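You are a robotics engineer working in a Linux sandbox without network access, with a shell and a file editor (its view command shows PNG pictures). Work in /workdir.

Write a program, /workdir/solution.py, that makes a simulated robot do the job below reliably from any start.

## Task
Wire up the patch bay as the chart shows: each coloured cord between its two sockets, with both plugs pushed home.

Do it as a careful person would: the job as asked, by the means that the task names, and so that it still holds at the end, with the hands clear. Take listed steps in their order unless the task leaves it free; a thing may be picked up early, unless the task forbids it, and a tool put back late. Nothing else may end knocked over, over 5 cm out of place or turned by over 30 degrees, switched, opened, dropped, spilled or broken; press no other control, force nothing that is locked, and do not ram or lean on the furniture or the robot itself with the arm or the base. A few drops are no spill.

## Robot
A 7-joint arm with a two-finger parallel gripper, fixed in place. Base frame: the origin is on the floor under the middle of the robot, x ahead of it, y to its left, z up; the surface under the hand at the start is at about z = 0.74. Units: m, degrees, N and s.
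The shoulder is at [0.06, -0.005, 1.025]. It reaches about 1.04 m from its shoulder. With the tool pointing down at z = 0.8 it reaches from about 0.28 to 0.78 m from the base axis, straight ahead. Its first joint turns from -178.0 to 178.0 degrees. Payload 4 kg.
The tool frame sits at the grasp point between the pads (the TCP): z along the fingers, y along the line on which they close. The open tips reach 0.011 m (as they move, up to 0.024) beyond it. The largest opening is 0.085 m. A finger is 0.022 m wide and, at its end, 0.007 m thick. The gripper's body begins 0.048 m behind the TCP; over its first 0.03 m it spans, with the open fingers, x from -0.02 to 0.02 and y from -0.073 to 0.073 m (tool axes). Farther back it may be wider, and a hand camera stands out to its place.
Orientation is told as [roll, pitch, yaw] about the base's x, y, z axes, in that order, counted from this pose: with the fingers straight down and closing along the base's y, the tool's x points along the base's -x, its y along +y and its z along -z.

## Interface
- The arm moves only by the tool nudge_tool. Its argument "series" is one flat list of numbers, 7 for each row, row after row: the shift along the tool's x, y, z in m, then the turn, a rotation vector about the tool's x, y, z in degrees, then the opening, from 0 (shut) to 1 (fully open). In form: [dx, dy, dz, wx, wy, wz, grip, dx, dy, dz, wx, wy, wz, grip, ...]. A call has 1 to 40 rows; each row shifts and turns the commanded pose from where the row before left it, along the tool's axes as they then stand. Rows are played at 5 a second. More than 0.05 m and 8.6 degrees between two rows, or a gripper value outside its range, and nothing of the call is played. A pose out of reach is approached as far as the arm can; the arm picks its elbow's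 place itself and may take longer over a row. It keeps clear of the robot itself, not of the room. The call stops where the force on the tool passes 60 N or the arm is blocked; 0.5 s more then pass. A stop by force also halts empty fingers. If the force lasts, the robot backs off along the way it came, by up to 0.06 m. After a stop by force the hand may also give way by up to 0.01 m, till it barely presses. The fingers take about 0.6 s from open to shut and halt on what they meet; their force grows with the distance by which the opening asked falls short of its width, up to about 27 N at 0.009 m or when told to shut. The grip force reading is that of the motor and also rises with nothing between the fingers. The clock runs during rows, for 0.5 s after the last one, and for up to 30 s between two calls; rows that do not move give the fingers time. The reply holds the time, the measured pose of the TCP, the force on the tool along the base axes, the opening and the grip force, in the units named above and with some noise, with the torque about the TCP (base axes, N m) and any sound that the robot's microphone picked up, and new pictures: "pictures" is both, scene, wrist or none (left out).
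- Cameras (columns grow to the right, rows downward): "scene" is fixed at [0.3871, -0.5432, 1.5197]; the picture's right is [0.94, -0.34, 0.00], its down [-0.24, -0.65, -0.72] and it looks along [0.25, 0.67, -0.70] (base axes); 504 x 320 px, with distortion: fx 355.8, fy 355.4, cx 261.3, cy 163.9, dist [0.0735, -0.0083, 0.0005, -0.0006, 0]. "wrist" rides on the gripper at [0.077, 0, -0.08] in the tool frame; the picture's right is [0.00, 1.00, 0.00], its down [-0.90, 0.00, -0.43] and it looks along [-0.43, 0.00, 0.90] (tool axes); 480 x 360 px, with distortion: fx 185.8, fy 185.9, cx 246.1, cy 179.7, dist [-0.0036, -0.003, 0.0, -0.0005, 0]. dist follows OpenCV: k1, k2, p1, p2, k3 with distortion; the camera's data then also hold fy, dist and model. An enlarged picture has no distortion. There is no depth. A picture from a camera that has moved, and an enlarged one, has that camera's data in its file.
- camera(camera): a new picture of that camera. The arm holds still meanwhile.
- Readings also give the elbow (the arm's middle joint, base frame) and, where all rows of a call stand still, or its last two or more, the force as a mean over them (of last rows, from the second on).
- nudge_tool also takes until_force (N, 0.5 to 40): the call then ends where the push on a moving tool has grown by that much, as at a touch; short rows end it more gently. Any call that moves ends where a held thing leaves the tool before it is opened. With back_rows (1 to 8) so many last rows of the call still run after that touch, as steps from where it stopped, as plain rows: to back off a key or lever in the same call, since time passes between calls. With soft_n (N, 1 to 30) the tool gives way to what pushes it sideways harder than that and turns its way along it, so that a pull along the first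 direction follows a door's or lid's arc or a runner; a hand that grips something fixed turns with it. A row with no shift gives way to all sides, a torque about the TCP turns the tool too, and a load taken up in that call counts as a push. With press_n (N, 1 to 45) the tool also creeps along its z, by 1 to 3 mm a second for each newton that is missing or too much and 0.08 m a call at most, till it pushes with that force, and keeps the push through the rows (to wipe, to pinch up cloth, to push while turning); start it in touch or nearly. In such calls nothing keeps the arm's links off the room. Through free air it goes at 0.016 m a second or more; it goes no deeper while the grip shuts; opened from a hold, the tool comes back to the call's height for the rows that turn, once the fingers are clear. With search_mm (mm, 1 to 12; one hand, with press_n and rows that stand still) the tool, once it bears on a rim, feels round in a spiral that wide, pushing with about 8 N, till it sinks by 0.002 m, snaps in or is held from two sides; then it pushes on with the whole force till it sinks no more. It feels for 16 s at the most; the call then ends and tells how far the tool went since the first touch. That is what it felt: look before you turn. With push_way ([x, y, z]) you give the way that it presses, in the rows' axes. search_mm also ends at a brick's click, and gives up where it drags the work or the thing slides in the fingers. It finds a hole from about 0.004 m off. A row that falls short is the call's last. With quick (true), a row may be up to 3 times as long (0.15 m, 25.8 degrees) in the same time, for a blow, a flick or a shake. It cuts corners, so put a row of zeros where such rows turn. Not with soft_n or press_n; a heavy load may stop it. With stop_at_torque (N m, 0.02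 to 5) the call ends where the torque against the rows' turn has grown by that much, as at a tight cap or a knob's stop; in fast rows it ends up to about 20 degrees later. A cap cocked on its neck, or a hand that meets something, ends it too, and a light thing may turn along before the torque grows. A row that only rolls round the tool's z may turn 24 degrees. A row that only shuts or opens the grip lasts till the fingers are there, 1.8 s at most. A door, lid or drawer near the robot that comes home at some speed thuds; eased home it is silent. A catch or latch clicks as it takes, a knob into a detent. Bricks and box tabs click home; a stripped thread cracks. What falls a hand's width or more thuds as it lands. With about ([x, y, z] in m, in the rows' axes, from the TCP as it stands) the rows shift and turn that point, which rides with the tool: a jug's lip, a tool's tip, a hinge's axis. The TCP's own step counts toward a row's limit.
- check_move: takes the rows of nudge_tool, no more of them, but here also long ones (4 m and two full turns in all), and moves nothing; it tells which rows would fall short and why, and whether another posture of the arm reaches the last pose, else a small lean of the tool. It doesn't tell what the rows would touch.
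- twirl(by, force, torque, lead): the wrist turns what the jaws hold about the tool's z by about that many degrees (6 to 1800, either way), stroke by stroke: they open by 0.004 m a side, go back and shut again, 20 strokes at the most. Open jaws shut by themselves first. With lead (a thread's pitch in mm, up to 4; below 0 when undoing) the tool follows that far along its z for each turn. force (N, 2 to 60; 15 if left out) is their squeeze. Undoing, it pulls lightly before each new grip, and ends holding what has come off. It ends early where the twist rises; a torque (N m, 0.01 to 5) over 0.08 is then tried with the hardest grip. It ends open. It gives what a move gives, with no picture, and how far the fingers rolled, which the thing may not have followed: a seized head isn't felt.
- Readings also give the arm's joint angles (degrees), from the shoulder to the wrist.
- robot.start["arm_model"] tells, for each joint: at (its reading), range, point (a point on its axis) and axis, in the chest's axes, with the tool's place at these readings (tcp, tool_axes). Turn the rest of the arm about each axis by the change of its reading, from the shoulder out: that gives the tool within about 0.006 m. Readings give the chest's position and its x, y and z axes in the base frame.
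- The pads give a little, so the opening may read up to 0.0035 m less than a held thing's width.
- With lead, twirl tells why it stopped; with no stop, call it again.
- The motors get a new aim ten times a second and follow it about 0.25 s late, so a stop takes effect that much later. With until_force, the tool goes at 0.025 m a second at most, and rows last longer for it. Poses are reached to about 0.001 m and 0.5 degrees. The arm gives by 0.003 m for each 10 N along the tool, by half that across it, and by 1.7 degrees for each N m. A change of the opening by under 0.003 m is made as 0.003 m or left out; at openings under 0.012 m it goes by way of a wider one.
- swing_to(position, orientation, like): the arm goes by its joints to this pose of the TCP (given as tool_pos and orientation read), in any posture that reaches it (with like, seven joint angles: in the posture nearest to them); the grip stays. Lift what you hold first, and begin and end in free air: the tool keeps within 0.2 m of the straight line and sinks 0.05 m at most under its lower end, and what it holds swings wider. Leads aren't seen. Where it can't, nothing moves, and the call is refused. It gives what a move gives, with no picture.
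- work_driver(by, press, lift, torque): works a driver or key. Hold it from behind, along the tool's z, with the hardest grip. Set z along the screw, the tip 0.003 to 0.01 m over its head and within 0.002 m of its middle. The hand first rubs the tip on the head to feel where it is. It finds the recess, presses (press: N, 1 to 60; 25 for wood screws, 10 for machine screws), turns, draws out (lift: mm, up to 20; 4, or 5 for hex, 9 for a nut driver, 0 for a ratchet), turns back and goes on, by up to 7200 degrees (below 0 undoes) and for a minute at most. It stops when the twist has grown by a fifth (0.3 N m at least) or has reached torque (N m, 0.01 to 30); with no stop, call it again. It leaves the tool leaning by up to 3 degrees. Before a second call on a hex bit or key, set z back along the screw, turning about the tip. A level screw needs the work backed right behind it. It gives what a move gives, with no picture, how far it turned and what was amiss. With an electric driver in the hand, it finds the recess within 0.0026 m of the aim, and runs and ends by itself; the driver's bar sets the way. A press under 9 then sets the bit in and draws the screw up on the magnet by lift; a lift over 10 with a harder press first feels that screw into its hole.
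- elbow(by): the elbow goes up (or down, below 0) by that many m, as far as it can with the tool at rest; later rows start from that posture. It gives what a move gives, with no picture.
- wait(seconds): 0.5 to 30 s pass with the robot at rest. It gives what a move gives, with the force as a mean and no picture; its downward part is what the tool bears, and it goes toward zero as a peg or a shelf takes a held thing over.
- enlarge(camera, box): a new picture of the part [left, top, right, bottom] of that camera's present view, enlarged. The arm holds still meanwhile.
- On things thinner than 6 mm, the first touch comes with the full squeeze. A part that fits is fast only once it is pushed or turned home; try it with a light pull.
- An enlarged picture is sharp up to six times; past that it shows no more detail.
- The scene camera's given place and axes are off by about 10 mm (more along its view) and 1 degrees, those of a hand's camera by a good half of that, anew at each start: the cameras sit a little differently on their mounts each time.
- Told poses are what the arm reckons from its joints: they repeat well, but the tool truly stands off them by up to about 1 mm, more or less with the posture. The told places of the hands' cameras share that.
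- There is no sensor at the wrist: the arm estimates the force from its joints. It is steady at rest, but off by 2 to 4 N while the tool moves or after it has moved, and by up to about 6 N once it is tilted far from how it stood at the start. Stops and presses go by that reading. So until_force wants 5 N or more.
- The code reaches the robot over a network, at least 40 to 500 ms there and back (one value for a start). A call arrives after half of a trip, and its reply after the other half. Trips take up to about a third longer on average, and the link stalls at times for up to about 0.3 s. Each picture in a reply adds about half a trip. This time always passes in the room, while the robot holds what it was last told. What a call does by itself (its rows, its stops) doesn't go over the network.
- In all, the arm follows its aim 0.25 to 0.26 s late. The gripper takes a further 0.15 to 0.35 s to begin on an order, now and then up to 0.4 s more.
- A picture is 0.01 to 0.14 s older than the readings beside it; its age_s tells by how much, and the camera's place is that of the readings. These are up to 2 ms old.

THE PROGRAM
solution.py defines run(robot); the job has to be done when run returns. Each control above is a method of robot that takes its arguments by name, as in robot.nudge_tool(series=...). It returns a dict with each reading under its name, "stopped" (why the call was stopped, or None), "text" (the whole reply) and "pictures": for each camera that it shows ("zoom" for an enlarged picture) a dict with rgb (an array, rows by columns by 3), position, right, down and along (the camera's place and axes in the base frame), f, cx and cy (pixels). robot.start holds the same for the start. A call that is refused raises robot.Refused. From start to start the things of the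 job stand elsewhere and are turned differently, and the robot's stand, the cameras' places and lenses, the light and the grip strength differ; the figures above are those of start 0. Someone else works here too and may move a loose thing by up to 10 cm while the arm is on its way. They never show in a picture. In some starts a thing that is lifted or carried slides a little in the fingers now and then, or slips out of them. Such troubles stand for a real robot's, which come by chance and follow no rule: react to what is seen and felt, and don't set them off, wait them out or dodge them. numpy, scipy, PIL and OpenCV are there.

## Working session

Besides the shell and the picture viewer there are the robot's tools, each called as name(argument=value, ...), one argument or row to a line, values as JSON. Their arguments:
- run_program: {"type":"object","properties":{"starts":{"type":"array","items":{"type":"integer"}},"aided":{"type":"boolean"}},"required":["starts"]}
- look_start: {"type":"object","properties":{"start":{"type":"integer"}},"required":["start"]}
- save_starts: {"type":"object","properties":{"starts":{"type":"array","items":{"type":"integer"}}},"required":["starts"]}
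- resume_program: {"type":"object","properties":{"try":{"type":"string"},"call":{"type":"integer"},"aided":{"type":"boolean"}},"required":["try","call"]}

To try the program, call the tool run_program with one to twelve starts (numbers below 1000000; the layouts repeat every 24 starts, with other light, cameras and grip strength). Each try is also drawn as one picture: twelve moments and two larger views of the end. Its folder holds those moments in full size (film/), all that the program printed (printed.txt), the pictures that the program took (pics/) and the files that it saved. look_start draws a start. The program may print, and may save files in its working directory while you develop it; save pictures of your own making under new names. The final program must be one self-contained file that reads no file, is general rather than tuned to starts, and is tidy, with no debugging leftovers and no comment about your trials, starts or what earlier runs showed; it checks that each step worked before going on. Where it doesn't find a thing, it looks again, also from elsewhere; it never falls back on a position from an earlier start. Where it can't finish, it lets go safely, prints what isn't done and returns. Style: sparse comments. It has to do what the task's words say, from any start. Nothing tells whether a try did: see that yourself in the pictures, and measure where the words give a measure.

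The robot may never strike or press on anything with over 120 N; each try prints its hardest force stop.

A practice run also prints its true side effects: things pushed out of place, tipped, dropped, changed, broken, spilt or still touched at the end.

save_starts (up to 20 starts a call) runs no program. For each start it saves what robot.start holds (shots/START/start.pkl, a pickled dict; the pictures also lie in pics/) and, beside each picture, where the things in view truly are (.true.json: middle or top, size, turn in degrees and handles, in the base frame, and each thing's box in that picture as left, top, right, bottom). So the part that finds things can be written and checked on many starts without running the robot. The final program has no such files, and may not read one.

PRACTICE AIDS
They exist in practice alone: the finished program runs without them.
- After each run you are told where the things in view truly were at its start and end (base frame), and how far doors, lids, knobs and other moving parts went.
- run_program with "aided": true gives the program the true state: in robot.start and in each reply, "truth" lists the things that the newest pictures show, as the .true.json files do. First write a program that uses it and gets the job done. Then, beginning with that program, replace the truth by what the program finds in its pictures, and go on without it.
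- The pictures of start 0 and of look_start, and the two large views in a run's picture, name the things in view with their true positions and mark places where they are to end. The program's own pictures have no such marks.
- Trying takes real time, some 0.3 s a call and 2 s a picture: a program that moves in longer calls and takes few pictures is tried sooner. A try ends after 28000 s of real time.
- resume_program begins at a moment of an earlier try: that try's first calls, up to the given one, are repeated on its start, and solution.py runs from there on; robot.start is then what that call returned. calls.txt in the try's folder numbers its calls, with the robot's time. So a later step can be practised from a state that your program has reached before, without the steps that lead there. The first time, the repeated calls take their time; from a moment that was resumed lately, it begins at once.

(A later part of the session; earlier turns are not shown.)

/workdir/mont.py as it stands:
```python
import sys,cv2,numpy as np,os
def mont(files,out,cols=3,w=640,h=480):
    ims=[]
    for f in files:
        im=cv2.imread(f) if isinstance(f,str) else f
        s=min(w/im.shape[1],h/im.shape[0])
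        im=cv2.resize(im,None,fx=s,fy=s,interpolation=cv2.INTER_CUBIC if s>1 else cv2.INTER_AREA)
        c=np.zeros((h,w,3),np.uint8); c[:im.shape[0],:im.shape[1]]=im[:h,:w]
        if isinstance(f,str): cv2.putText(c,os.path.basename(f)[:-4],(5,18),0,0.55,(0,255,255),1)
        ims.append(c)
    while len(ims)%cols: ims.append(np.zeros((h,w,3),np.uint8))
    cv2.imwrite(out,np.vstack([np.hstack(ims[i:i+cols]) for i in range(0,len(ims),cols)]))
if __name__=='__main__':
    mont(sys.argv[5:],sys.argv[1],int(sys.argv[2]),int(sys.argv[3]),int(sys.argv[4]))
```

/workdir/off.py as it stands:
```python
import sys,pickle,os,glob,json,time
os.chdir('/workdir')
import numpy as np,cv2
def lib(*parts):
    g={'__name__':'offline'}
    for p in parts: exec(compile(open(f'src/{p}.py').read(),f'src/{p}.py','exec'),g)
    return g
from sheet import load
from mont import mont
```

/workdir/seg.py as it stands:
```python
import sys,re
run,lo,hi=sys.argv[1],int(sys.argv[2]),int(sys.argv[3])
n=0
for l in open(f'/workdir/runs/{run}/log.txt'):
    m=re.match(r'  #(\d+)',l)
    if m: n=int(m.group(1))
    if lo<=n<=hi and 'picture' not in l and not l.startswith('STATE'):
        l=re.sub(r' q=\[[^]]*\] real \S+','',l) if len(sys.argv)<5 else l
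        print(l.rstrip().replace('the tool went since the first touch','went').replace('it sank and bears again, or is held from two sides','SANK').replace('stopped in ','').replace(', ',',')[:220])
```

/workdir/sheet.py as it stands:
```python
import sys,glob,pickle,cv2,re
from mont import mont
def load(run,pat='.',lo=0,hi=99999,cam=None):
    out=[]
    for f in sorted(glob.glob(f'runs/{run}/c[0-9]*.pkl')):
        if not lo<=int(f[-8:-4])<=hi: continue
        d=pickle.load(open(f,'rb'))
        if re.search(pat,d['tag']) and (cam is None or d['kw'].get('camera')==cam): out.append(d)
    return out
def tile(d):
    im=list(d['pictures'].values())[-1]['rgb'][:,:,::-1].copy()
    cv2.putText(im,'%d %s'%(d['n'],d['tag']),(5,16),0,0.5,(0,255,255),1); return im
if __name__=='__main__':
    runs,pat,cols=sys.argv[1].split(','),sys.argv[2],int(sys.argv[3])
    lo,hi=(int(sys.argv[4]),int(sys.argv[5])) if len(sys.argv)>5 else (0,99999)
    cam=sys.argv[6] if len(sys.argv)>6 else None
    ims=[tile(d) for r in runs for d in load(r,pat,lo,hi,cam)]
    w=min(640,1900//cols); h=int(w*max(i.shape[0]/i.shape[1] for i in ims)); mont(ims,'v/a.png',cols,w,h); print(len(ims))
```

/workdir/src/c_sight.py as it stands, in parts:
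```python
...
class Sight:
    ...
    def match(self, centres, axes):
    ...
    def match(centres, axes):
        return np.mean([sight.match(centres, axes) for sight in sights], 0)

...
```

View /workdir/v/a.png

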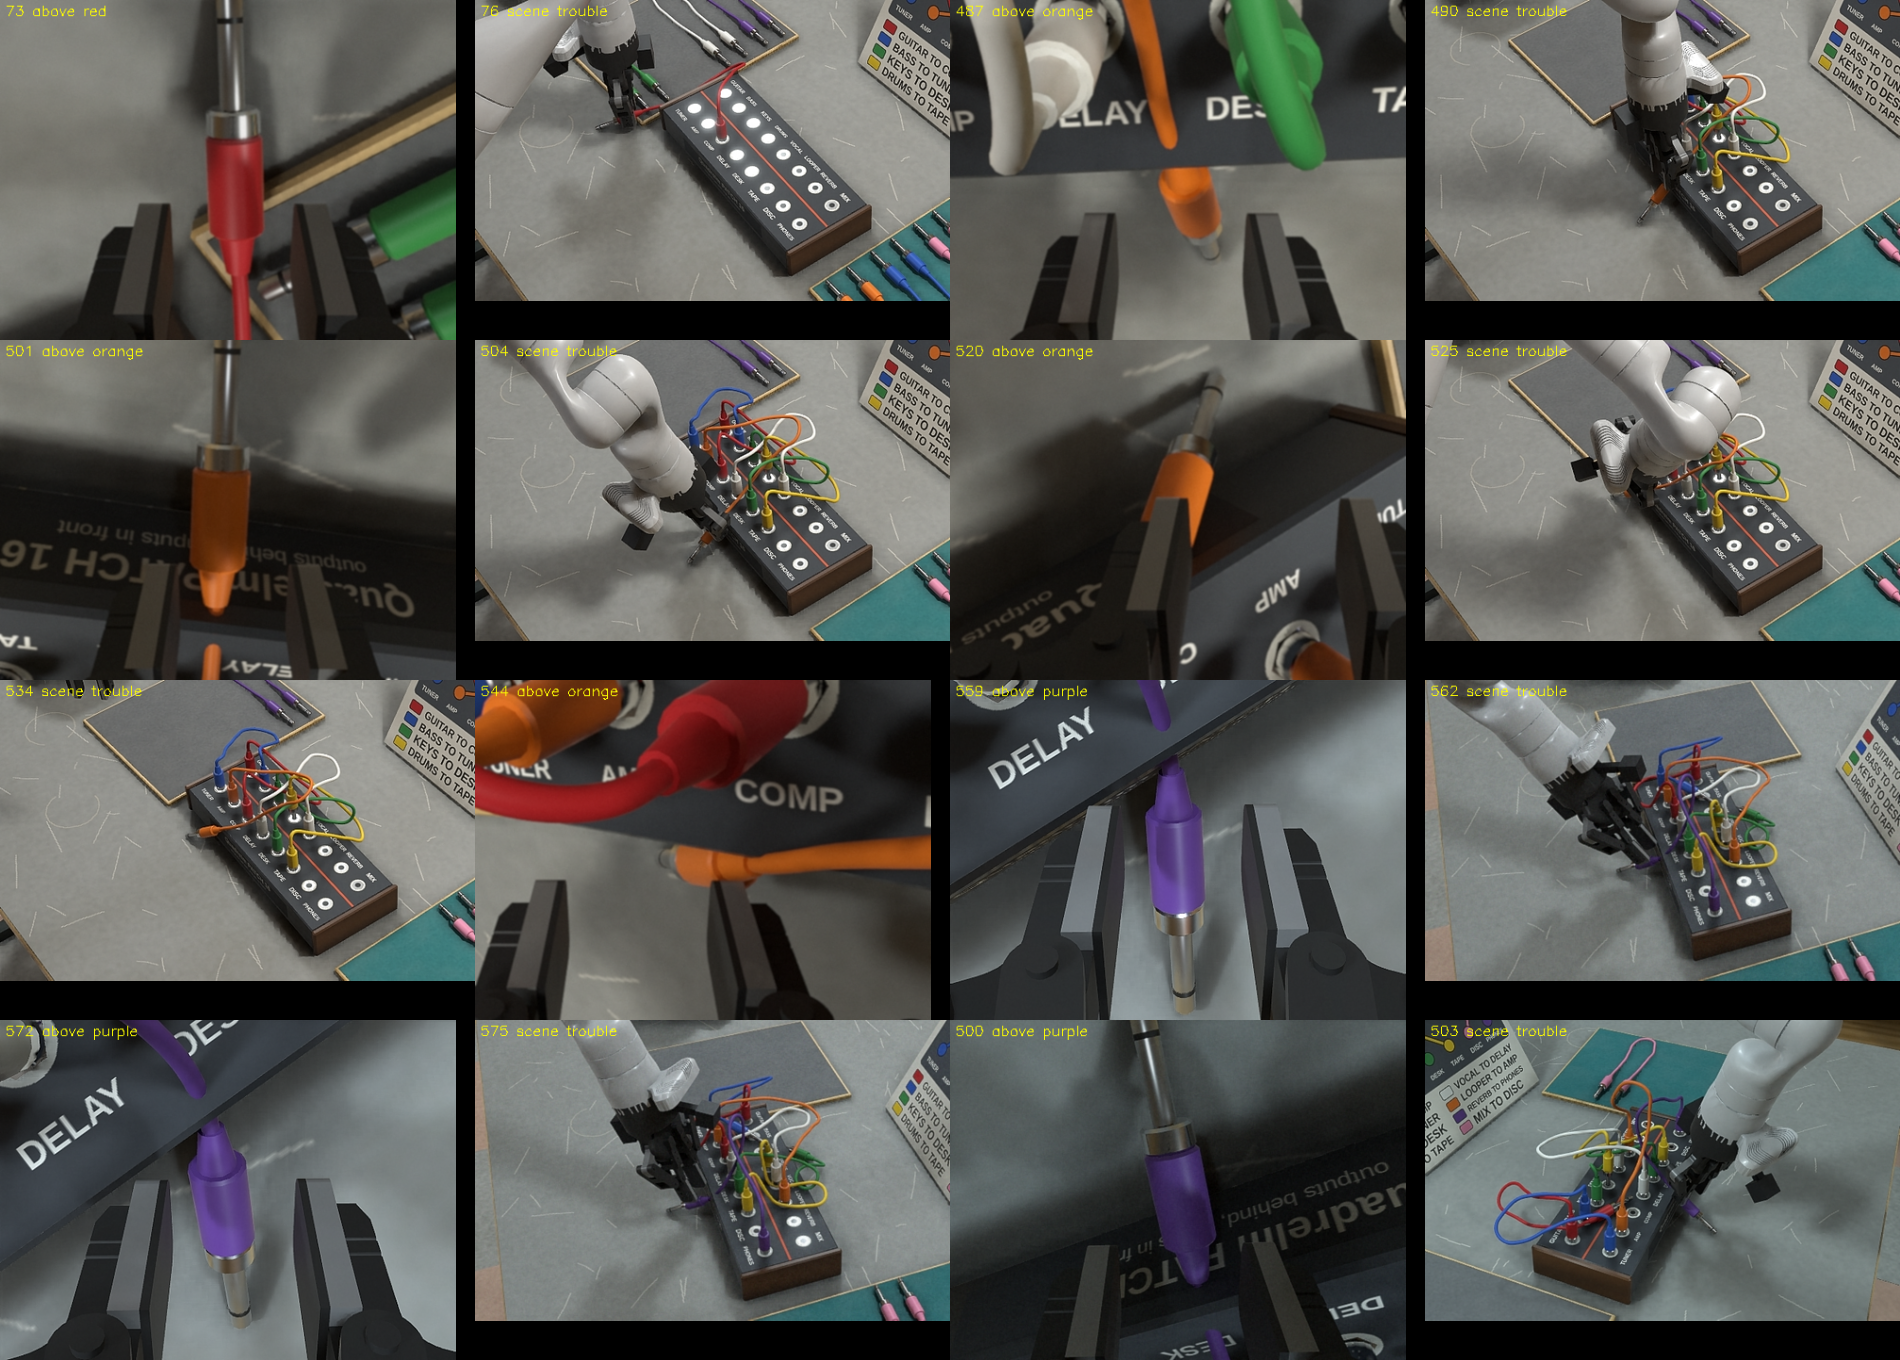

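```bash
cd /workdir; python3 - <<'E'
import re
for r in (0,4,19,23):
    L=open(f'runs/012_start{r}/log.txt').read().split('\n'); seen=set(); out=[]
    cur=None
    for l in L:
        if l.startswith('== '):
            m=re.match(r'== (\w+) \((\d), (\d)\) twin (.*) laid (\w+)',l); cur=m.groups(); got=False
        elif l.startswith('pair') and cur and not got:
            got=True
            if cur[3]!='None' and cur[0] not in seen: seen.add(cur[0]); out.append((cur[0],cur[3],cur[2],l[5:34].split(' err')[0]))
        elif l.startswith('lean') and cur and cur[3]=='None': out.append(l)
    print(r)
    for a,b in zip(out[::2],out[1::2]): print('   ',a,b)
E
python3 sheet.py 012_start0,012_start19 'scene (in|hover)' 6 280 560
```

```text
0
    lean -105 30 ('red', '(0, 2)', '0', '0.92[-103, 237, 7]91/0 ')
    lean 120 30 ('blue', '(0, 0)', '1', '0.82[-86, 55, 22]168/-20 0.70')
    lean -105 37 ('green', '(0, 4)', '2', '0.92[-102, 126, 17]149/-17  e')
    lean -105 30 ('yellow', '(0, 5)', '3', '0.83[-86, 35, 24]174/-27 0.66')
    lean 90 30 ('white', '(0, 3)', '4', '0.84[-86, -69, 27]170/-30  er')
    lean 180 30 ('orange', '(0, 1)', '5', '0.91[-134, 115, 19]163/-17  e')
    lean -135 30 ('purple', '(0, 7)', '6', '0.87[-87, 6, 19]148/-15 0.61[')
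    lean 90 30 ('pink', '(0, 6)', '7', '0.93[-98, -183, 7]170/0 ')
4
    lean -106 37 ('red', '(0, 2)', '0', '0.94[-114, 242, 7]102/0 ')
    lean 104 30 ('blue', '(0, 0)', '1', '0.82[-86, 46, 26]175/-29 0.56')
    lean -106 30 ('green', '(0, 4)', '2', '0.85[-86, 106, 22]159/-19 0.6')
    lean -106 30 ('yellow', '(0, 5)', '3', '0.81[-85, 25, 21]171/-20 0.70')
    lean 89 30 ('white', '(0, 3)', '4', '0.90[-89, -68, 29]172/-34 0.2')
    lean 89 30 ('orange', '(0, 1)', '5', '0.90[-89, -38, 24]-160/-27  e')
    lean -106 30 ('purple', '(0, 7)', '6', '0.83[-85, -6, 21]162/-17 0.57')
    lean 89 30 ('pink', '(0, 6)', '7', '0.95[-81, -216, 9]-160/-6 ')
19
    lean -104 30 ('red', '(0, 2)', '0', '0.91[-103, 235, 7]93/0 ')
    lean 121 30 ('blue', '(0, 0)', '1', '0.95[-92, -11, 23]-147/-25 ')
    lean -104 30 ('green', '(0, 4)', '2', '0.93[-99, 115, 22]154/-23 0.5')
    lean -104 30 ('yellow', '(0, 5)', '3', '0.80[-85, 40, 23]-171/-25 0.6')
    lean 91 30 ('white', '(0, 3)', '4', '0.83[-88, -76, 27]-177/-31 0.')
    lean -179 30 ('orange', '(0, 1)', '5', '0.83[-114, 96, 24]-162/-26  e')
    lean -104 30 ('purple', '(0, 7)', '6', '0.92[-92, -8, 25]154/-27 ')
    lean 91 30 ('pink', '(0, 6)', '7', '0.93[-99, -185, 7]-164/0 ')
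23
    lean -109 37 ('red', '(0, 2)', '0', '0.90[-105, 206, 7]149/0 ')
    lean 101 30 ('blue', '(0, 0)', '1', '0.88[-86, 51, 22]171/-22 0.58')
    lean -109 30 ('green', '(0, 4)', '2', '0.92[-95, 107, 21]154/-22  er')
    lean -109 30 ('yellow', '(0, 5)', '3', '0.75[-88, 39, 23]172/-24 ')
    lean 86 37 ('white', '(0, 3)', '4', '0.92[-91, -72, 26]-179/-17 0.')
    lean 87 37 ('orange', '(0, 1)', '5', '0.71[-70, -3, 34]-16/37 ')
    lean -108 30 ('purple', '(0, 7)', '6', '0.82[-89, -4, 20]153/-9 0.58[')
    lean 86 37 ('pink', '(0, 6)', '7', '0.82[-86, -230, 16]-160/0 ')
32
```

View /workdir/v/a.png

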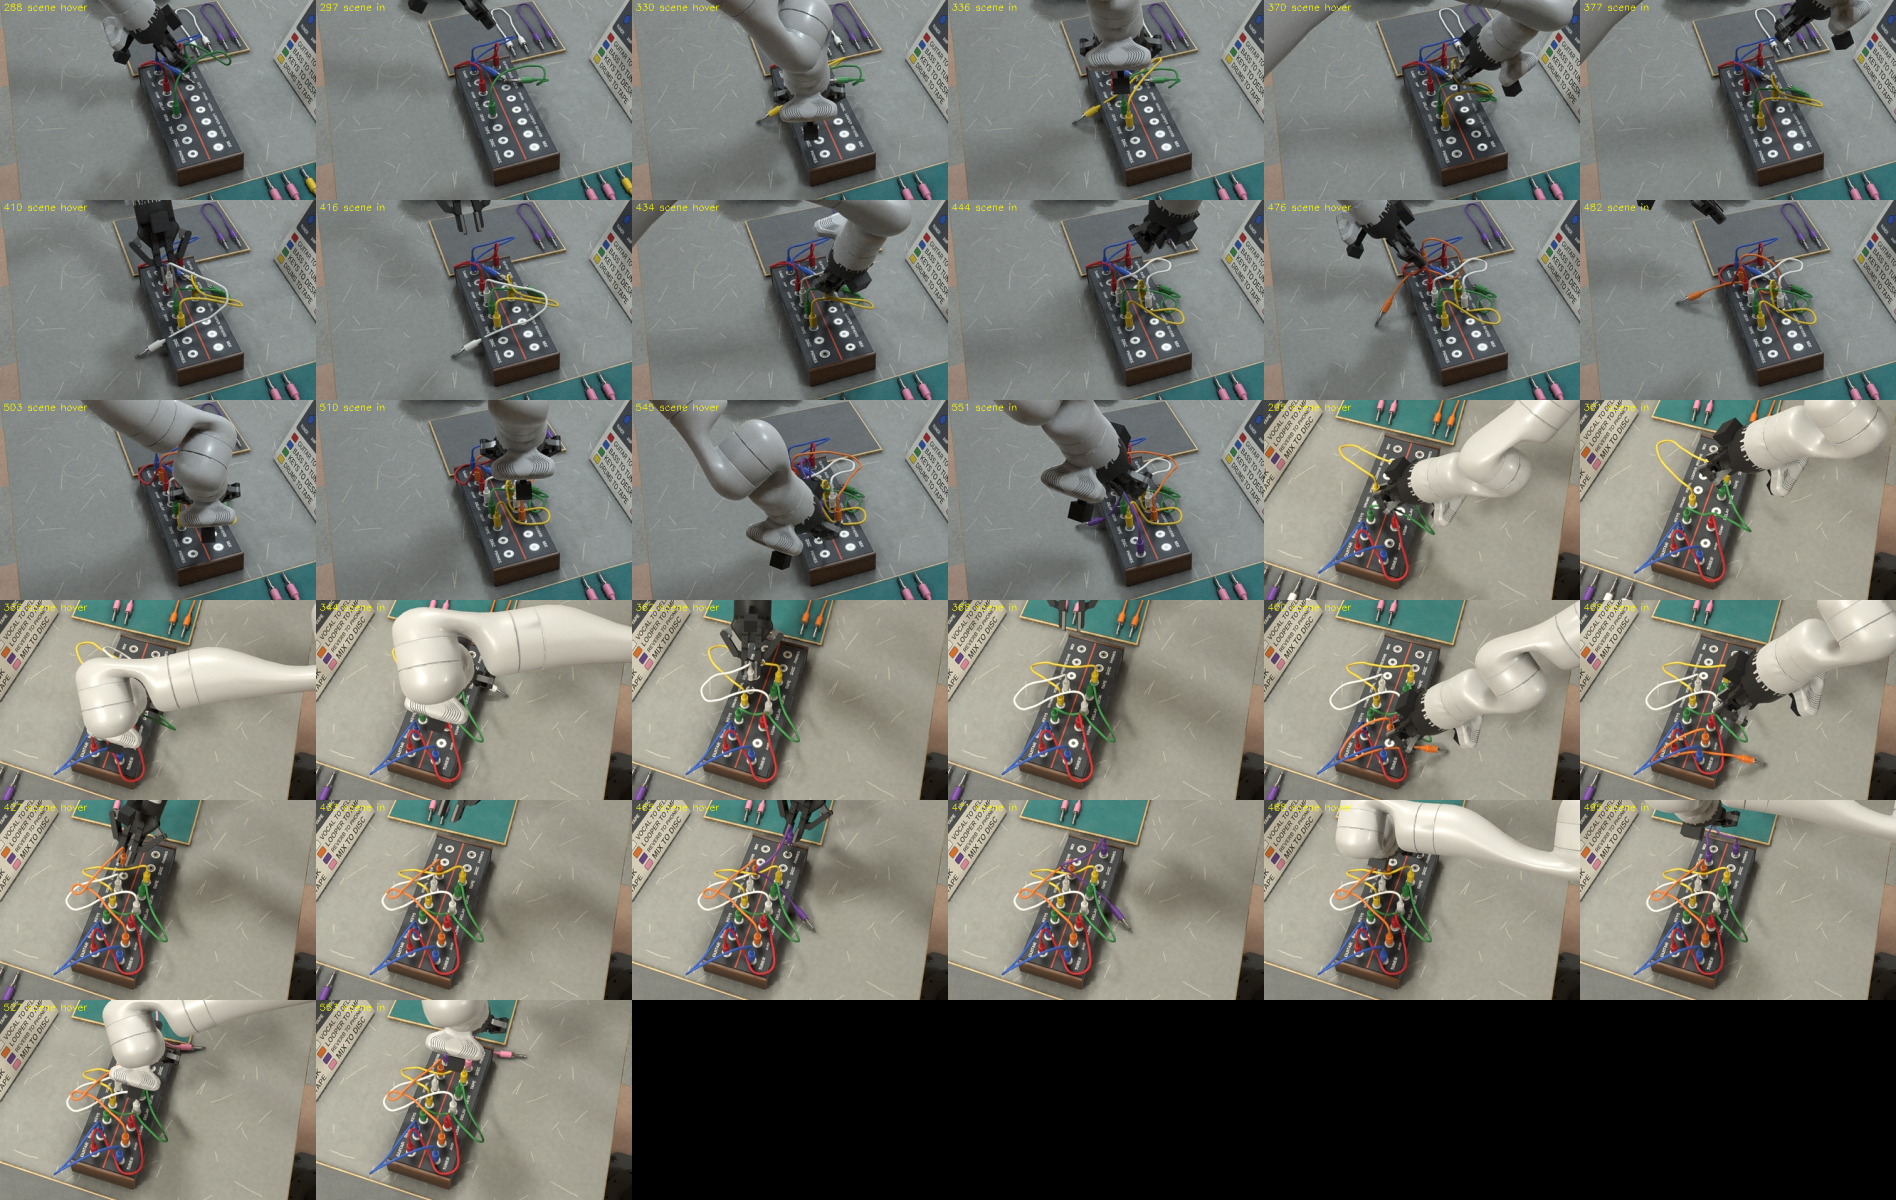

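```bash
cd /workdir; python3 seg.py 012_start0 232 252; echo; python3 seg.py 012_start23 384 412;  echo; python3 seg.py 012_start19 524 556; python3 - <<'E'
from sheet import *
ims=[tile(d) for run,lo,hi in(('012_start19',520,560),('012_start19',205,222),('012_start23',395,410),('012_start23',705,720)) for d in load(run,'scene',lo,hi)]
mont(ims,'v/a.png',4,475,302); print(len(ims))
E
```

```text
bay 0.64 [0. 0.] 0.0
lean -105 37
  #233 nu t=569 p=[546,201,862] o=[0,37,-106] F=[0,0,2] w=0.0139
  in hand: believed [ 6.4 -0.  20. ] 127 true [-1.5  0.5 30.5] 127 tip err [ 0.3 -0.1 13.1] z 0.823
  #236 nu t=572 p=[547,201,842] o=[0,37,-106] F=[1,-2,0] w=0.0136 row 8: TOUCH
  #237 nu t=590 p=[546,199,840] o=[1,38,-102] F=[5,9,7] w=0.0133 went: [-0.0006,-0.002,-0.0021]
  #238 nu t=592 p=[546,198,833] o=[1,39,-102] F=[0,4,23] w=0.0133
pushed 25 [-0.4 -3.3 14.1]
  #239 nu t=594 p=[546,196,812] o=[0,38,-102] F=[0,-2,0] w=0.0133 heard: snap
pushed 45 [-0.8 -4.4 -6.9] snap
  #240 nu t=596 p=[546,196,812] o=[0,38,-102] F=[1,-2,1] w=0.0211
  #241 nu t=598 p=[539,170,847] o=[0,37,-105] F=[0,1,-2] w=0.0211
  #242 nu t=604 p=[538,171,980] o=[0,37,-105] F=[-1,-1,-1] w=0.0211
== green (1,2) twin (0,4) laid False
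  #244 nu t=607 p=[494,371,1022] o=[0,0,-90] F=[1,-1,-1] w=0.0211
wide 0.88[-103,124,10]153/-29
  #247 nu t=610 p=[293,370,1021] o=[0,0,-90] F=[1,0,-1] w=0.0211
pair 0.92[-102,126,17]149/-17  err [4.9,-17.8,-1.4] 80 (true slope -20)
bay 0.73 [-0. -1.] 0.0
plan 7 (4.04,1.3,[-0.0054,-0.0,0.0164],[0.5,-0.0,0.87],False)
  #250 nu t=615 p=[477,354,807] o=[24,38,-38] F=[1,1,1] w=0.0332
above 0.21[-90,114,17]138/-16 [ 12.  -11.8   0. ]  err [52.5,-28.1,7.1] 9 (true slope -9)
TROUBLE the plug has moved

  #384 nu t=894 p=[301,166,1023] o=[0,0,-90] F=[-2,-1,1] w=0.0275
pair 0.78[-166,147,7]96/0  err [2.1,-0.0,0.4] 8 (true slope 2)
bay 0.54 [-4. -2.] 0.0
plan 30 (2.44,0.65,[-0.006,0.0,0.0195],[0.6,0.0,0.8],False)
  #387 nu t=900 p=[428,174,799] o=[0,53,-74] F=[-2,-2,5] w=0.0275
above 0.91[-164,146,7]92/0 [ 1.5 -0.6  0. ]  err [3.7,-0.6,0.4] 5 (true slope 2)
  #389 nu t=903 p=[428,175,763] o=[0,53,-74] F=[-1,-2,5] w=0.0275
  #390 nu t=904 p=[428,175,763] o=[0,53,-74] F=[-1,-2,5] w=0.0136
  #391 nu t=907 p=[428,175,804] o=[0,53,-74] F=[-2,-2,3] w=0.0136
  in hand: believed [-5.8  0.  19.7] 53 true [-4.5 -2.3 21.2] 55 tip err [ 0.2 -1.9  1.6] z 0.787
  #393 nu t=911 p=[556,66,988] o=[0,-37,-94] F=[-2,0,-1] w=0.0136
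bay 0.48 [-1. -1.] 0.0
lean 86 37
  #395 nu t=918 p=[556,67,860] o=[0,-37,-94] F=[-2,1,1] w=0.0136
  in hand: believed [-5.8  0.  19.7] 53 true [-5.9 -0.6 18.6] 53 tip err [-0.2 -0.9 -0.9] z 0.835
  #398 nu t=921 p=[555,66,836] o=[0,-37,-94] F=[-4,-2,5] w=0.0136
  #399 nu t=924 p=[555,65,817] o=[0,-37,-94] F=[-10,-1,25] w=0.0136 heard: snap
pushed 25 [-0.8 -1.5 -1.3] snap
  #400 nu t=925 p=[555,65,818] o=[0,-37,-94] F=[-2,-1,1] w=0.0213
  #401 nu t=928 p=[556,92,840] o=[0,-37,-94] F=[-1,-4,-2] w=0.0207
  #402 nu t=930 p=[554,89,850] o=[0,-37,-93] F=[-2,-3,-4] w=0.0207  | row 1: TOUCH
  #403 nu t=931 p=[551,87,854] o=[-1,-38,-93] F=[-2,-2,-4] w=0.0213  | row 1: TOUCH
HOOKED 0
  #405 nu t=933 p=[551,88,841] o=[-2,-37,-93] F=[1,0,0] w=0.0216  | row 2: TOUCH
  #406 nu t=935 p=[551,88,842] o=[-1,-37,-93] F=[0,0,1] w=0.0216  | row 1: TOUCH
  #407 nu t=936 p=[549,87,853] o=[-2,-38,-93] F=[-1,0,-1] w=0.0213  | row 1: TOUCH
  #408 nu t=942 p=[551,90,981] o=[-1,-37,-93] F=[-1,0,0] w=0.0213
== white (1,4) twin (0,3) laid False
  #410 nu t=948 p=[451,-34,1022] o=[0,0,135] F=[-1,-1,0] w=0.0213
wide 0.89[-94,-71,16]-177/0 0.63[22,-96,50]-29/-29 0.55[-326,-25,19]78/-29

bay 0.3 [-0. -1.] 0.0
lean 91 30
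  #525 nu t=1276 p=[608,98,861] o=[0,-30,-89] F=[1,1,-1] w=0.0132
  #528 nu t=1279 p=[609,97,834] o=[0,-30,-89] F=[3,-2,3] w=0.0132
  #529 nu t=1282 p=[610,97,818] o=[0,-31,-89] F=[-4,-1,25] w=0.0132 heard: snap
pushed 25 [ 1.2 -0.2 -0.6] snap
  #530 nu t=1283 p=[610,98,819] o=[0,-31,-89] F=[0,0,1] w=0.0211
  #531 nu t=1286 p=[607,118,841] o=[0,-30,-89] F=[1,-4,-4] w=0.0208
  #532 nu t=1287 p=[606,116,844] o=[-1,-30,-89] F=[0,-2,-4] w=0.0208 row 1: TOUCH
  #533 nu t=1289 p=[605,115,847] o=[-1,-30,-89] F=[1,-1,-4] w=0.0208 row 1: TOUCH
HOOKED 0
  #535 nu t=1291 p=[605,118,834] o=[-1,-30,-88] F=[4,1,0] w=0.0211 row 2: TOUCH
  #536 nu t=1292 p=[604,117,835] o=[-1,-30,-88] F=[1,1,2] w=0.0211 row 1: TOUCH
  #537 nu t=1294 p=[603,116,846] o=[-1,-30,-88] F=[0,-1,-2] w=0.0208 row 1: TOUCH
  #538 nu t=1295 p=[604,115,848] o=[-1,-30,-88] F=[0,-2,-5] w=0.0208 row 1: TOUCH
HOOKED 1
  #540 nu t=1298 p=[612,117,835] o=[1,-30,-90] F=[-2,-1,2] w=0.0211 row 2: TOUCH
  #541 nu t=1299 p=[612,117,835] o=[1,-30,-90] F=[-1,0,2] w=0.0211 row 1: TOUCH
  #542 nu t=1301 p=[611,116,844] o=[1,-30,-90] F=[0,-2,-3] w=0.0208 row 1: TOUCH
  #543 nu t=1302 p=[609,113,847] o=[1,-30,-89] F=[0,-2,-5] w=0.0208 row 1: TOUCH
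HOOKED 2
  #545 nu t=1308 p=[607,31,832] o=[-1,-30,-88] F=[0,2,-1] w=0.0208 row 4: TOUCH
  #546 nu t=1312 p=[610,-44,832] o=[-1,-30,-88] F=[0,3,-1] w=0.0211
  #547 nu t=1316 p=[608,-41,904] o=[-1,-30,-88] F=[0,3,-3] w=0.0211 row 3: TOUCH
  #548 nu t=1318 p=[608,-38,910] o=[-2,-30,-87] F=[1,4,-5] w=0.0211 row 1: TOUCH
HOOKED 3
  #550 nu t=1326 p=[601,110,834] o=[-2,-31,-88] F=[1,-2,1] w=0.0211 row 5: TOUCH
  #551 nu t=1328 p=[598,108,835] o=[-2,-31,-88] F=[2,-2,2] w=0.0211 row 1: TOUCH
  #552 nu t=1334 p=[597,109,979] o=[-2,-31,-88] F=[1,1,-1] w=0.0211
== pink (1,7) twin (0,6) laid False
  #554 nu t=1340 p=[518,-17,1021] o=[0,0,135] F=[-1,-1,0] w=0.0211
wide 0.90[-97,-187,16]-164/0 0.57[32,-181,5]131/-29 0.49[51,-196,5]-28/-29
14
```

View /workdir/v/a.png

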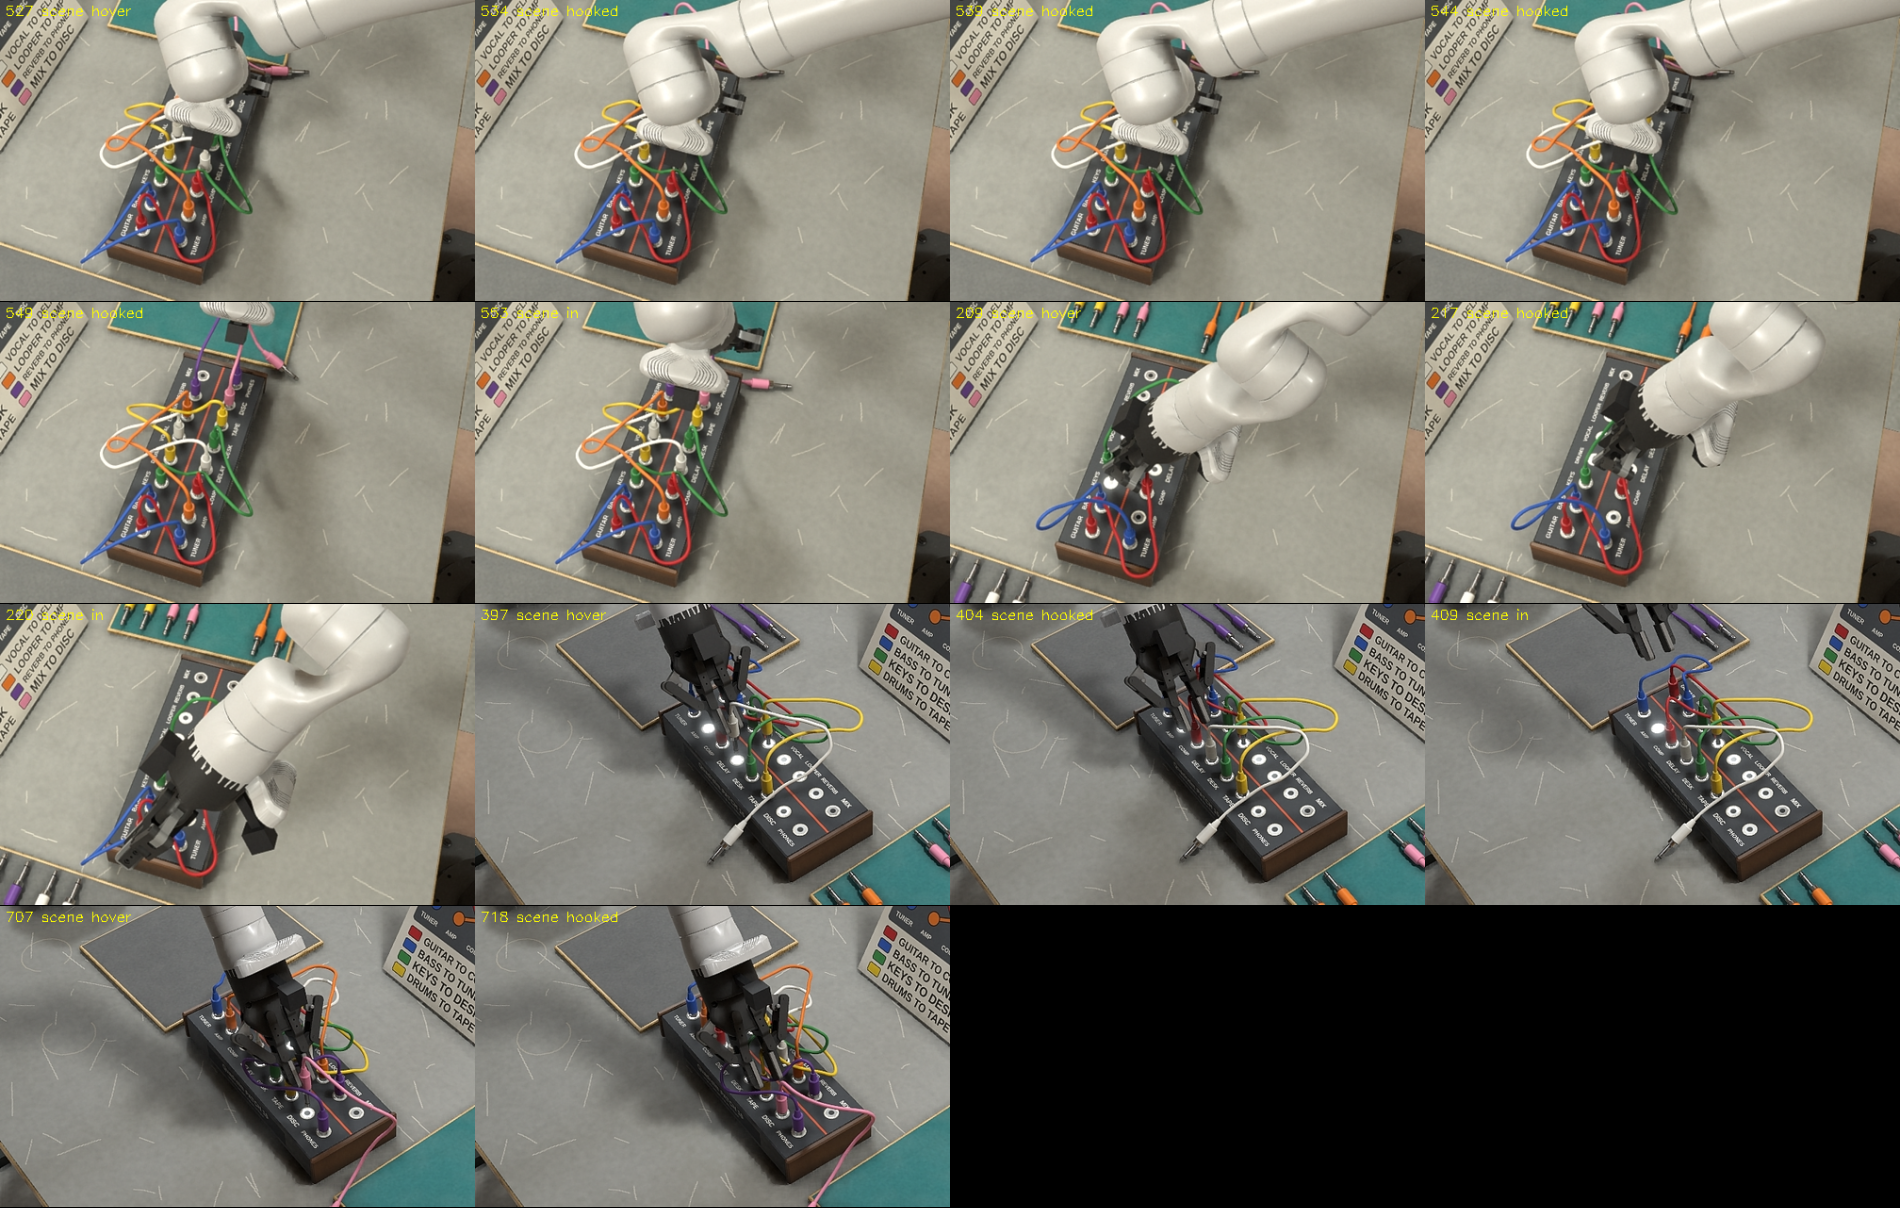

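```bash
cd /workdir; grep -B9 -A12 "pushed 45 \[ 0.7 -0.7  0.5\]" runs/012_start4/log.txt | grep -v "picture\|STATE" | sed 's/ q=.*real [0-9/]*//' | cut -c1-200; grep -h FINAL runs/012_start*/log.txt; grep -h "heard" runs/012_start*/log.txt | sed 's/.*heard/heard/' | sort | uniq -c;  grep -h "^pushed" runs/012_start19/log.txt runs/012_start23/log.txt | cut -c1-60 | tr '\n' ';'
```

```text
bay 0.29 [-1.  1.] 0.0
lean -76 37
  #153 nu t=384 p=[637, 116, 860] o=[0, 36, -75] F=[-1, 0, -1] w=0.0137 
  #156 nu t=388 p=[638, 116, 833] o=[0, 37, -76] F=[-3, -1, 2] w=0.0137 
  #157 nu t=390 p=[638, 116, 819] o=[0, 37, -76] F=[-5, -3, 18] w=0.0137 
pushed 25 [ 0.4 -0.   1.3] 
  #158 nu t=393 p=[638, 115, 818] o=[0, 38, -75] F=[-12, -6, 44] w=0.0137 
pushed 45 [ 0.7 -0.7  0.5] 
  #159 nu t=396 p=[639, 115, 820] o=[-1, 38, -75] F=[1, -1, 2] w=0.0207 
standing 0.24 0.0095
  #161 nu t=397 p=[639, 115, 820] o=[-1, 38, -75] F=[1, -1, 2] w=0.0207 
  #162 nu t=399 p=[644, 90, 828] o=[0, 36, -76] F=[-3, -1, -2] w=0.0211 
  #163 nu t=406 p=[644, 90, 980] o=[0, 36, -76] F=[0, 0, -2] w=0.0211 
== green (0, 4) twin None laid False
  #165 nu t=413 p=[609, 304, 1030] o=[0, 0, 90] F=[1, 0, 0] w=0.0211 
  #167 nu t=415 p=[409, 303, 1030] o=[0, 0, 90] F=[-1, 0, 0] w=0.0211 
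FINAL {(0, 2): (0.68, 1.5), (1, 0): (0.62, 1.5), (0, 0): (0.68, 1.5), (1, 1): (0.09, -2.5), (0, 4): (0.75, 1.5), (1, 2): (0.01, 22.0), (0, 5): (0.71, 0.5), (1, 3): (0.57, 1.0), (0, 3): (0.49, 1.5), (1, 4): (0.49, 6.5), (0, 1): (0.65, 2.5), (1, 5): (0.81, 0.5), (0, 7): (0.79, 0.0), (1, 6): (0.81, 1.0), (0, 6): (0.78, 0.5), (1, 7): (0.59, 0.5)}
FINAL {(0, 2): (0.49, 1.5), (1, 0): (0.65, 3.0), (0, 0): (0.7, 2.0), (1, 1): (0.63, 2.0), (0, 4): (0.66, 1.5), (1, 2): (0.65, 2.0), (0, 5): (0.76, 2.5), (1, 3): (0.61, 1.5), (0, 3): (0.56, 8.5), (1, 4): (0.36, 0.5), (0, 1): (0.7, 2.5), (1, 5): (0.6, 7.5), (0, 7): (0.76, 1.0), (1, 6): (0.8, 2.0), (0, 6): (0.75, 0.5), (1, 7): (0.72, 0.5)}
FINAL {(0, 2): (0.69, 0.5), (1, 0): (0.72, 0.5), (0, 0): (0.72, 1.0), (1, 1): (0.44, 0.0), (0, 4): (0.42, 10.5), (1, 2): (0.28, 5.0), (0, 5): (0.44, 0.0), (1, 3): (0.56, 15.0), (0, 3): (0.51, 6.0), (1, 4): (0.22, 11.0), (0, 1): (0.72, 0.5), (1, 5): (0.48, 8.6), (0, 7): (0.59, -0.5), (1, 6): (0.71, 0.0), (0, 6): (0.54, 2.0), (1, 7): (0.66, -1.0)}
FINAL {(0, 2): (0.02, 22.0), (1, 0): (0.68, 1.0), (0, 0): (0.67, 1.0), (1, 1): (0.75, 3.0), (0, 4): (0.75, 1.5), (1, 2): (0.61, 3.0), (0, 5): (0.73, 1.0), (1, 3): (0.54, 18.5), (0, 3): (0.47, 3.5), (1, 4): (0.28, 1.0), (0, 1): (0.75, 1.0), (1, 5): (0.62, 1.0), (0, 7): (0.77, 0.5), (1, 6): (0.76, 18.5), (0, 6): (0.75, 0.5), (1, 7): (0.77, 9.5)}
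     35 heard: snap
     18 heard: snap 
      2 heard: snap | stopped in row 20: it sank and bears again, or is held from two sides
pushed 25 [ 1.1 -0.2  1. ] snap;pushed 25 [ 1.4 -0.2  4.6] snap;pushed 25 [ 1.5 -0.7  5.7] ;pushed 45 [ 1.8 -0.6  0.2] snap;pushed 25 [ 1.3 -0.5 15.6] ;pushed 45 [ 1.1  1.3 -3.8] snap;pushed 25 [ 1.  -0.3  1.6] snap;pushed 25 [-0.5 -0.4  6.1] ;pushed 45 [-0.5 -0.5 -1.8] snap;pushed 25 [ 1.4 -0.6 -0. ] snap;pushed 25 [ 0.5 -0.4 -2. ] snap;pushed 25 [ 1.  -0.7 10.8] ;pushed 45 [ 1.3 -1.3 -1. ] snap;pushed 25 [ 1.3 -0.5  0. ] snap;pushed 25 [ 2.5 -0.2  9. ] ;pushed 45 [ 2.1 -0.5 -1.7] snap;pushed 25 [ 1.1 -0.  -2.9] snap;pushed 25 [1.3 0.  1.1] snap;pushed 25 [ 1.  -0.9 -1.8] ;pushed 45 [ 1.4 -0.8 -4.2] snap;pushed 25 [ 1.2 -0.2 -0.6] snap;pushed 25 [ 1.5 -0.9  6.7] ;pushed 45 [ 1.6 -1.1 -1.9] snap;pushed 25 [ 0.2 -0.7 15.2] ;pushed 45 [ 0.5 -0.7  2.2] snap;pushed 25 [-1.5  0.3 -0.7] snap;pushed 25 [ 0.6 -1.6 -1.3] snap;pushed 25 [ 0.9 -0.9 19.2] ;pushed 45 [ 0.8  2.  -4.4] snap;pushed 25 [-0.6 -3.8  1.6] snap;pushed 25 [-1.3 -4.6 14.1] ;pushed 45 [-1.3 -5.4  1.9] snap;pushed 25 [ 0.5 -4.3  0.6] snap;pushed 25 [ 0.8 -0.  21.7] ;pushed 45 [ 1.1 -0.  21.3] ;pushed 45 [-0.6  0.1 -6.7] ;pushed 25 [-0.8 -1.5 -1.3] snap;pushed 25 [ 2.1 -4.1 -5.8] snap;pushed 25 [ 1.3 -0.3  8.5] ;pushed 45 [ 0.8 -0.3 -6.1] snap;pushed 25 [ 0.3 -2.6  2.6] snap;pushed 25 [-1.  -3.5 12.4] ;pushed 45 [-0.8 -3.2  0.6] snap;pushed 25 [-1.2 -0.7 13.3] ;pushed 45 [-1.2  0.   0.7] snap;pushed 25 [-0.6 -1.5  3.6] ;pushed 45 [-0.7 -1.5 -1.1] snap;pushed 25 [-0.7 -2.8 11.8] ;pushed 45 [-0.6 -2.5 -3.4] snap;
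```

```bash
cd /workdir; python3 - <<'E'
import re
for r in (0,4,19,23):
    L=open(f'runs/012_start{r}/log.txt').read().split('\n'); cur=None
    for l in L:
        if l.startswith('== '):
            m=re.match(r'== (\w+) \((\d), (\d)\) twin (.*) laid (\w+)',l); cur=m.groups(); got=False
        elif l.startswith('pair') and cur and not got:
            got=True
            if cur[3]!='None' and cur[4]=='True': print(r,cur,133-38*int(cur[3][4]),l[5:34].split(' err')[0])
E
cat t_plan.py; python3 sheet.py 012_start0 'scene laid' 4
```

```text
0 ('green', '1', '2', '(0, 4)', 'True') -19 0.92[-160, 154, 7]142/0 
0 ('yellow', '1', '3', '(0, 5)', 'True') -57 0.93[-183, 125, 7]129/0 
0 ('pink', '1', '7', '(0, 6)', 'True') -95 0.93[-163, -275, 7]-148/0 
4 ('yellow', '1', '3', '(0, 5)', 'True') -57 0.94[-163, 114, 7]142/0 
4 ('pink', '1', '7', '(0, 6)', 'True') -95 0.93[-162, -272, 7]-155/0 
19 ('yellow', '1', '3', '(0, 5)', 'True') -57 0.91[-137, 100, 11]152/-9 
19 ('pink', '1', '7', '(0, 6)', 'True') -95 0.95[-167, -274, 7]-153/0 
23 ('red', '1', '0', '(0, 2)', 'True') 57 0.88[-153, 230, 7]145/0 
23 ('yellow', '1', '3', '(0, 5)', 'True') -57 0.93[-176, 129, 7]138/0 
23 ('orange', '1', '5', '(0, 1)', 'True') 95 0.86[-188, -76, 6]-138/0 
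23 ('purple', '1', '6', '(0, 7)', 'True') -133 0.91[-161, 43, 7]147/0 
23 ('pink', '1', '7', '(0, 6)', 'True') -95 0.86[-151, -264, 7]-155/0 
from off import *
L=lib('a_core','b_bay','c_sight','d_plan','dev','e_job'); globals().update(L)
class R0: start=pickle.load(open('shots/0/start.pkl','rb'))
def desc(pl):
    if not pl: return None
    g=pl.grasp; return 'cost %.2f g %.2f tilt %d camdir %d zdir %s swing %s end lean %d'%(pl.cost,g.cost,np.degrees(np.arctan2(g.held.axis[2],abs(g.held.axis[0]))),bearing(g.R[:,0]),g.R[:,2].round(2),pl.way.swing is not None,bearing(-pl.path[-1][1][:,2]))
chart=dict(red=(2,0),blue=(0,1),green=(4,2),yellow=(5,3),white=(3,4),orange=(1,5),purple=(7,6),pink=(6,7))
if 1:
  for bx,by in ((0.578,0.236),(0.633,0.03),(0.633,0.2),(0.57,0.03)):
    h=Hand(R0); bay=Bay([bx,by,0.785],0); P=Planner(h,bay); print(bx,by)
    for c,(n,f) in chart.items():
        left='green red white purple'.split(); right='orange blue pink yellow'.split()
        side=1 if c in left else -1; i=(left if side>0 else right).index(c)
        plugs=[Plug([bx-0.056+0.074*i+0.034*k,by+side*0.253,0.7563],[0,-side,0]) for k in (0,1)]
        def go(name,plugs,tilts,seq,facing):
            t0=time.time()
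            st=P.stations(plugs[0].centre,facing)
            opts=[(cost+way.cost,way) for cost,poses in st[:5] for way in P.ways(poses)[:1]]
            if opts: w=min(opts,key=lambda o:o[0])[1]; h.q=w.end; h.p,h.R=w.poses[-1]
            t1=time.time()
            G=[g for p in plugs for g in P.grasps(p,[o for o in plugs if o is not p],tilts)]; t2=time.time()
            pl=P.choose(G,seq); print('  ',c,name,'look',opts and 'S'*(w.swing is not None),len(G),desc(pl),'%.1f %.1f %.1f'%(t1-t0,t2-t1,time.time()-t2))
            if pl:
                e=pl.path[-1]; h.q=h.arm.follow(pl.way.end,[(pl.grasp.p,pl.grasp.R)]+pl.path+[h.arm.comfortable(np.array([*e[0][:2],HIGH]),e[1])])[0]; h.p,h.R=h.arm.forward(h.q)[:2]
        sd=1 if f<n else -1
        go('fetch',plugs,ANY_TILT,partial(P.to_lane,(0,n),sd),-90*sd)
        y=bay.local(bay.socket((0,n)))[1]
        go('A',[Plug(P.lane(y-sd*0.13,BARREL),-sd*EY)],STEEP,partial(P.to_socket,(0,n),None,sd),-90*sd); P.seated[(0,n)]=c
        go('B',[Plug(P.lane(y+sd*0.18,BARREL)+0.04*EX,sd*EY)],STEEP,partial(P.to_socket,(1,f),(0,n),sd),90*sd); P.seated[(1,f)]=c
    if len(sys.argv)<2: break
11
```

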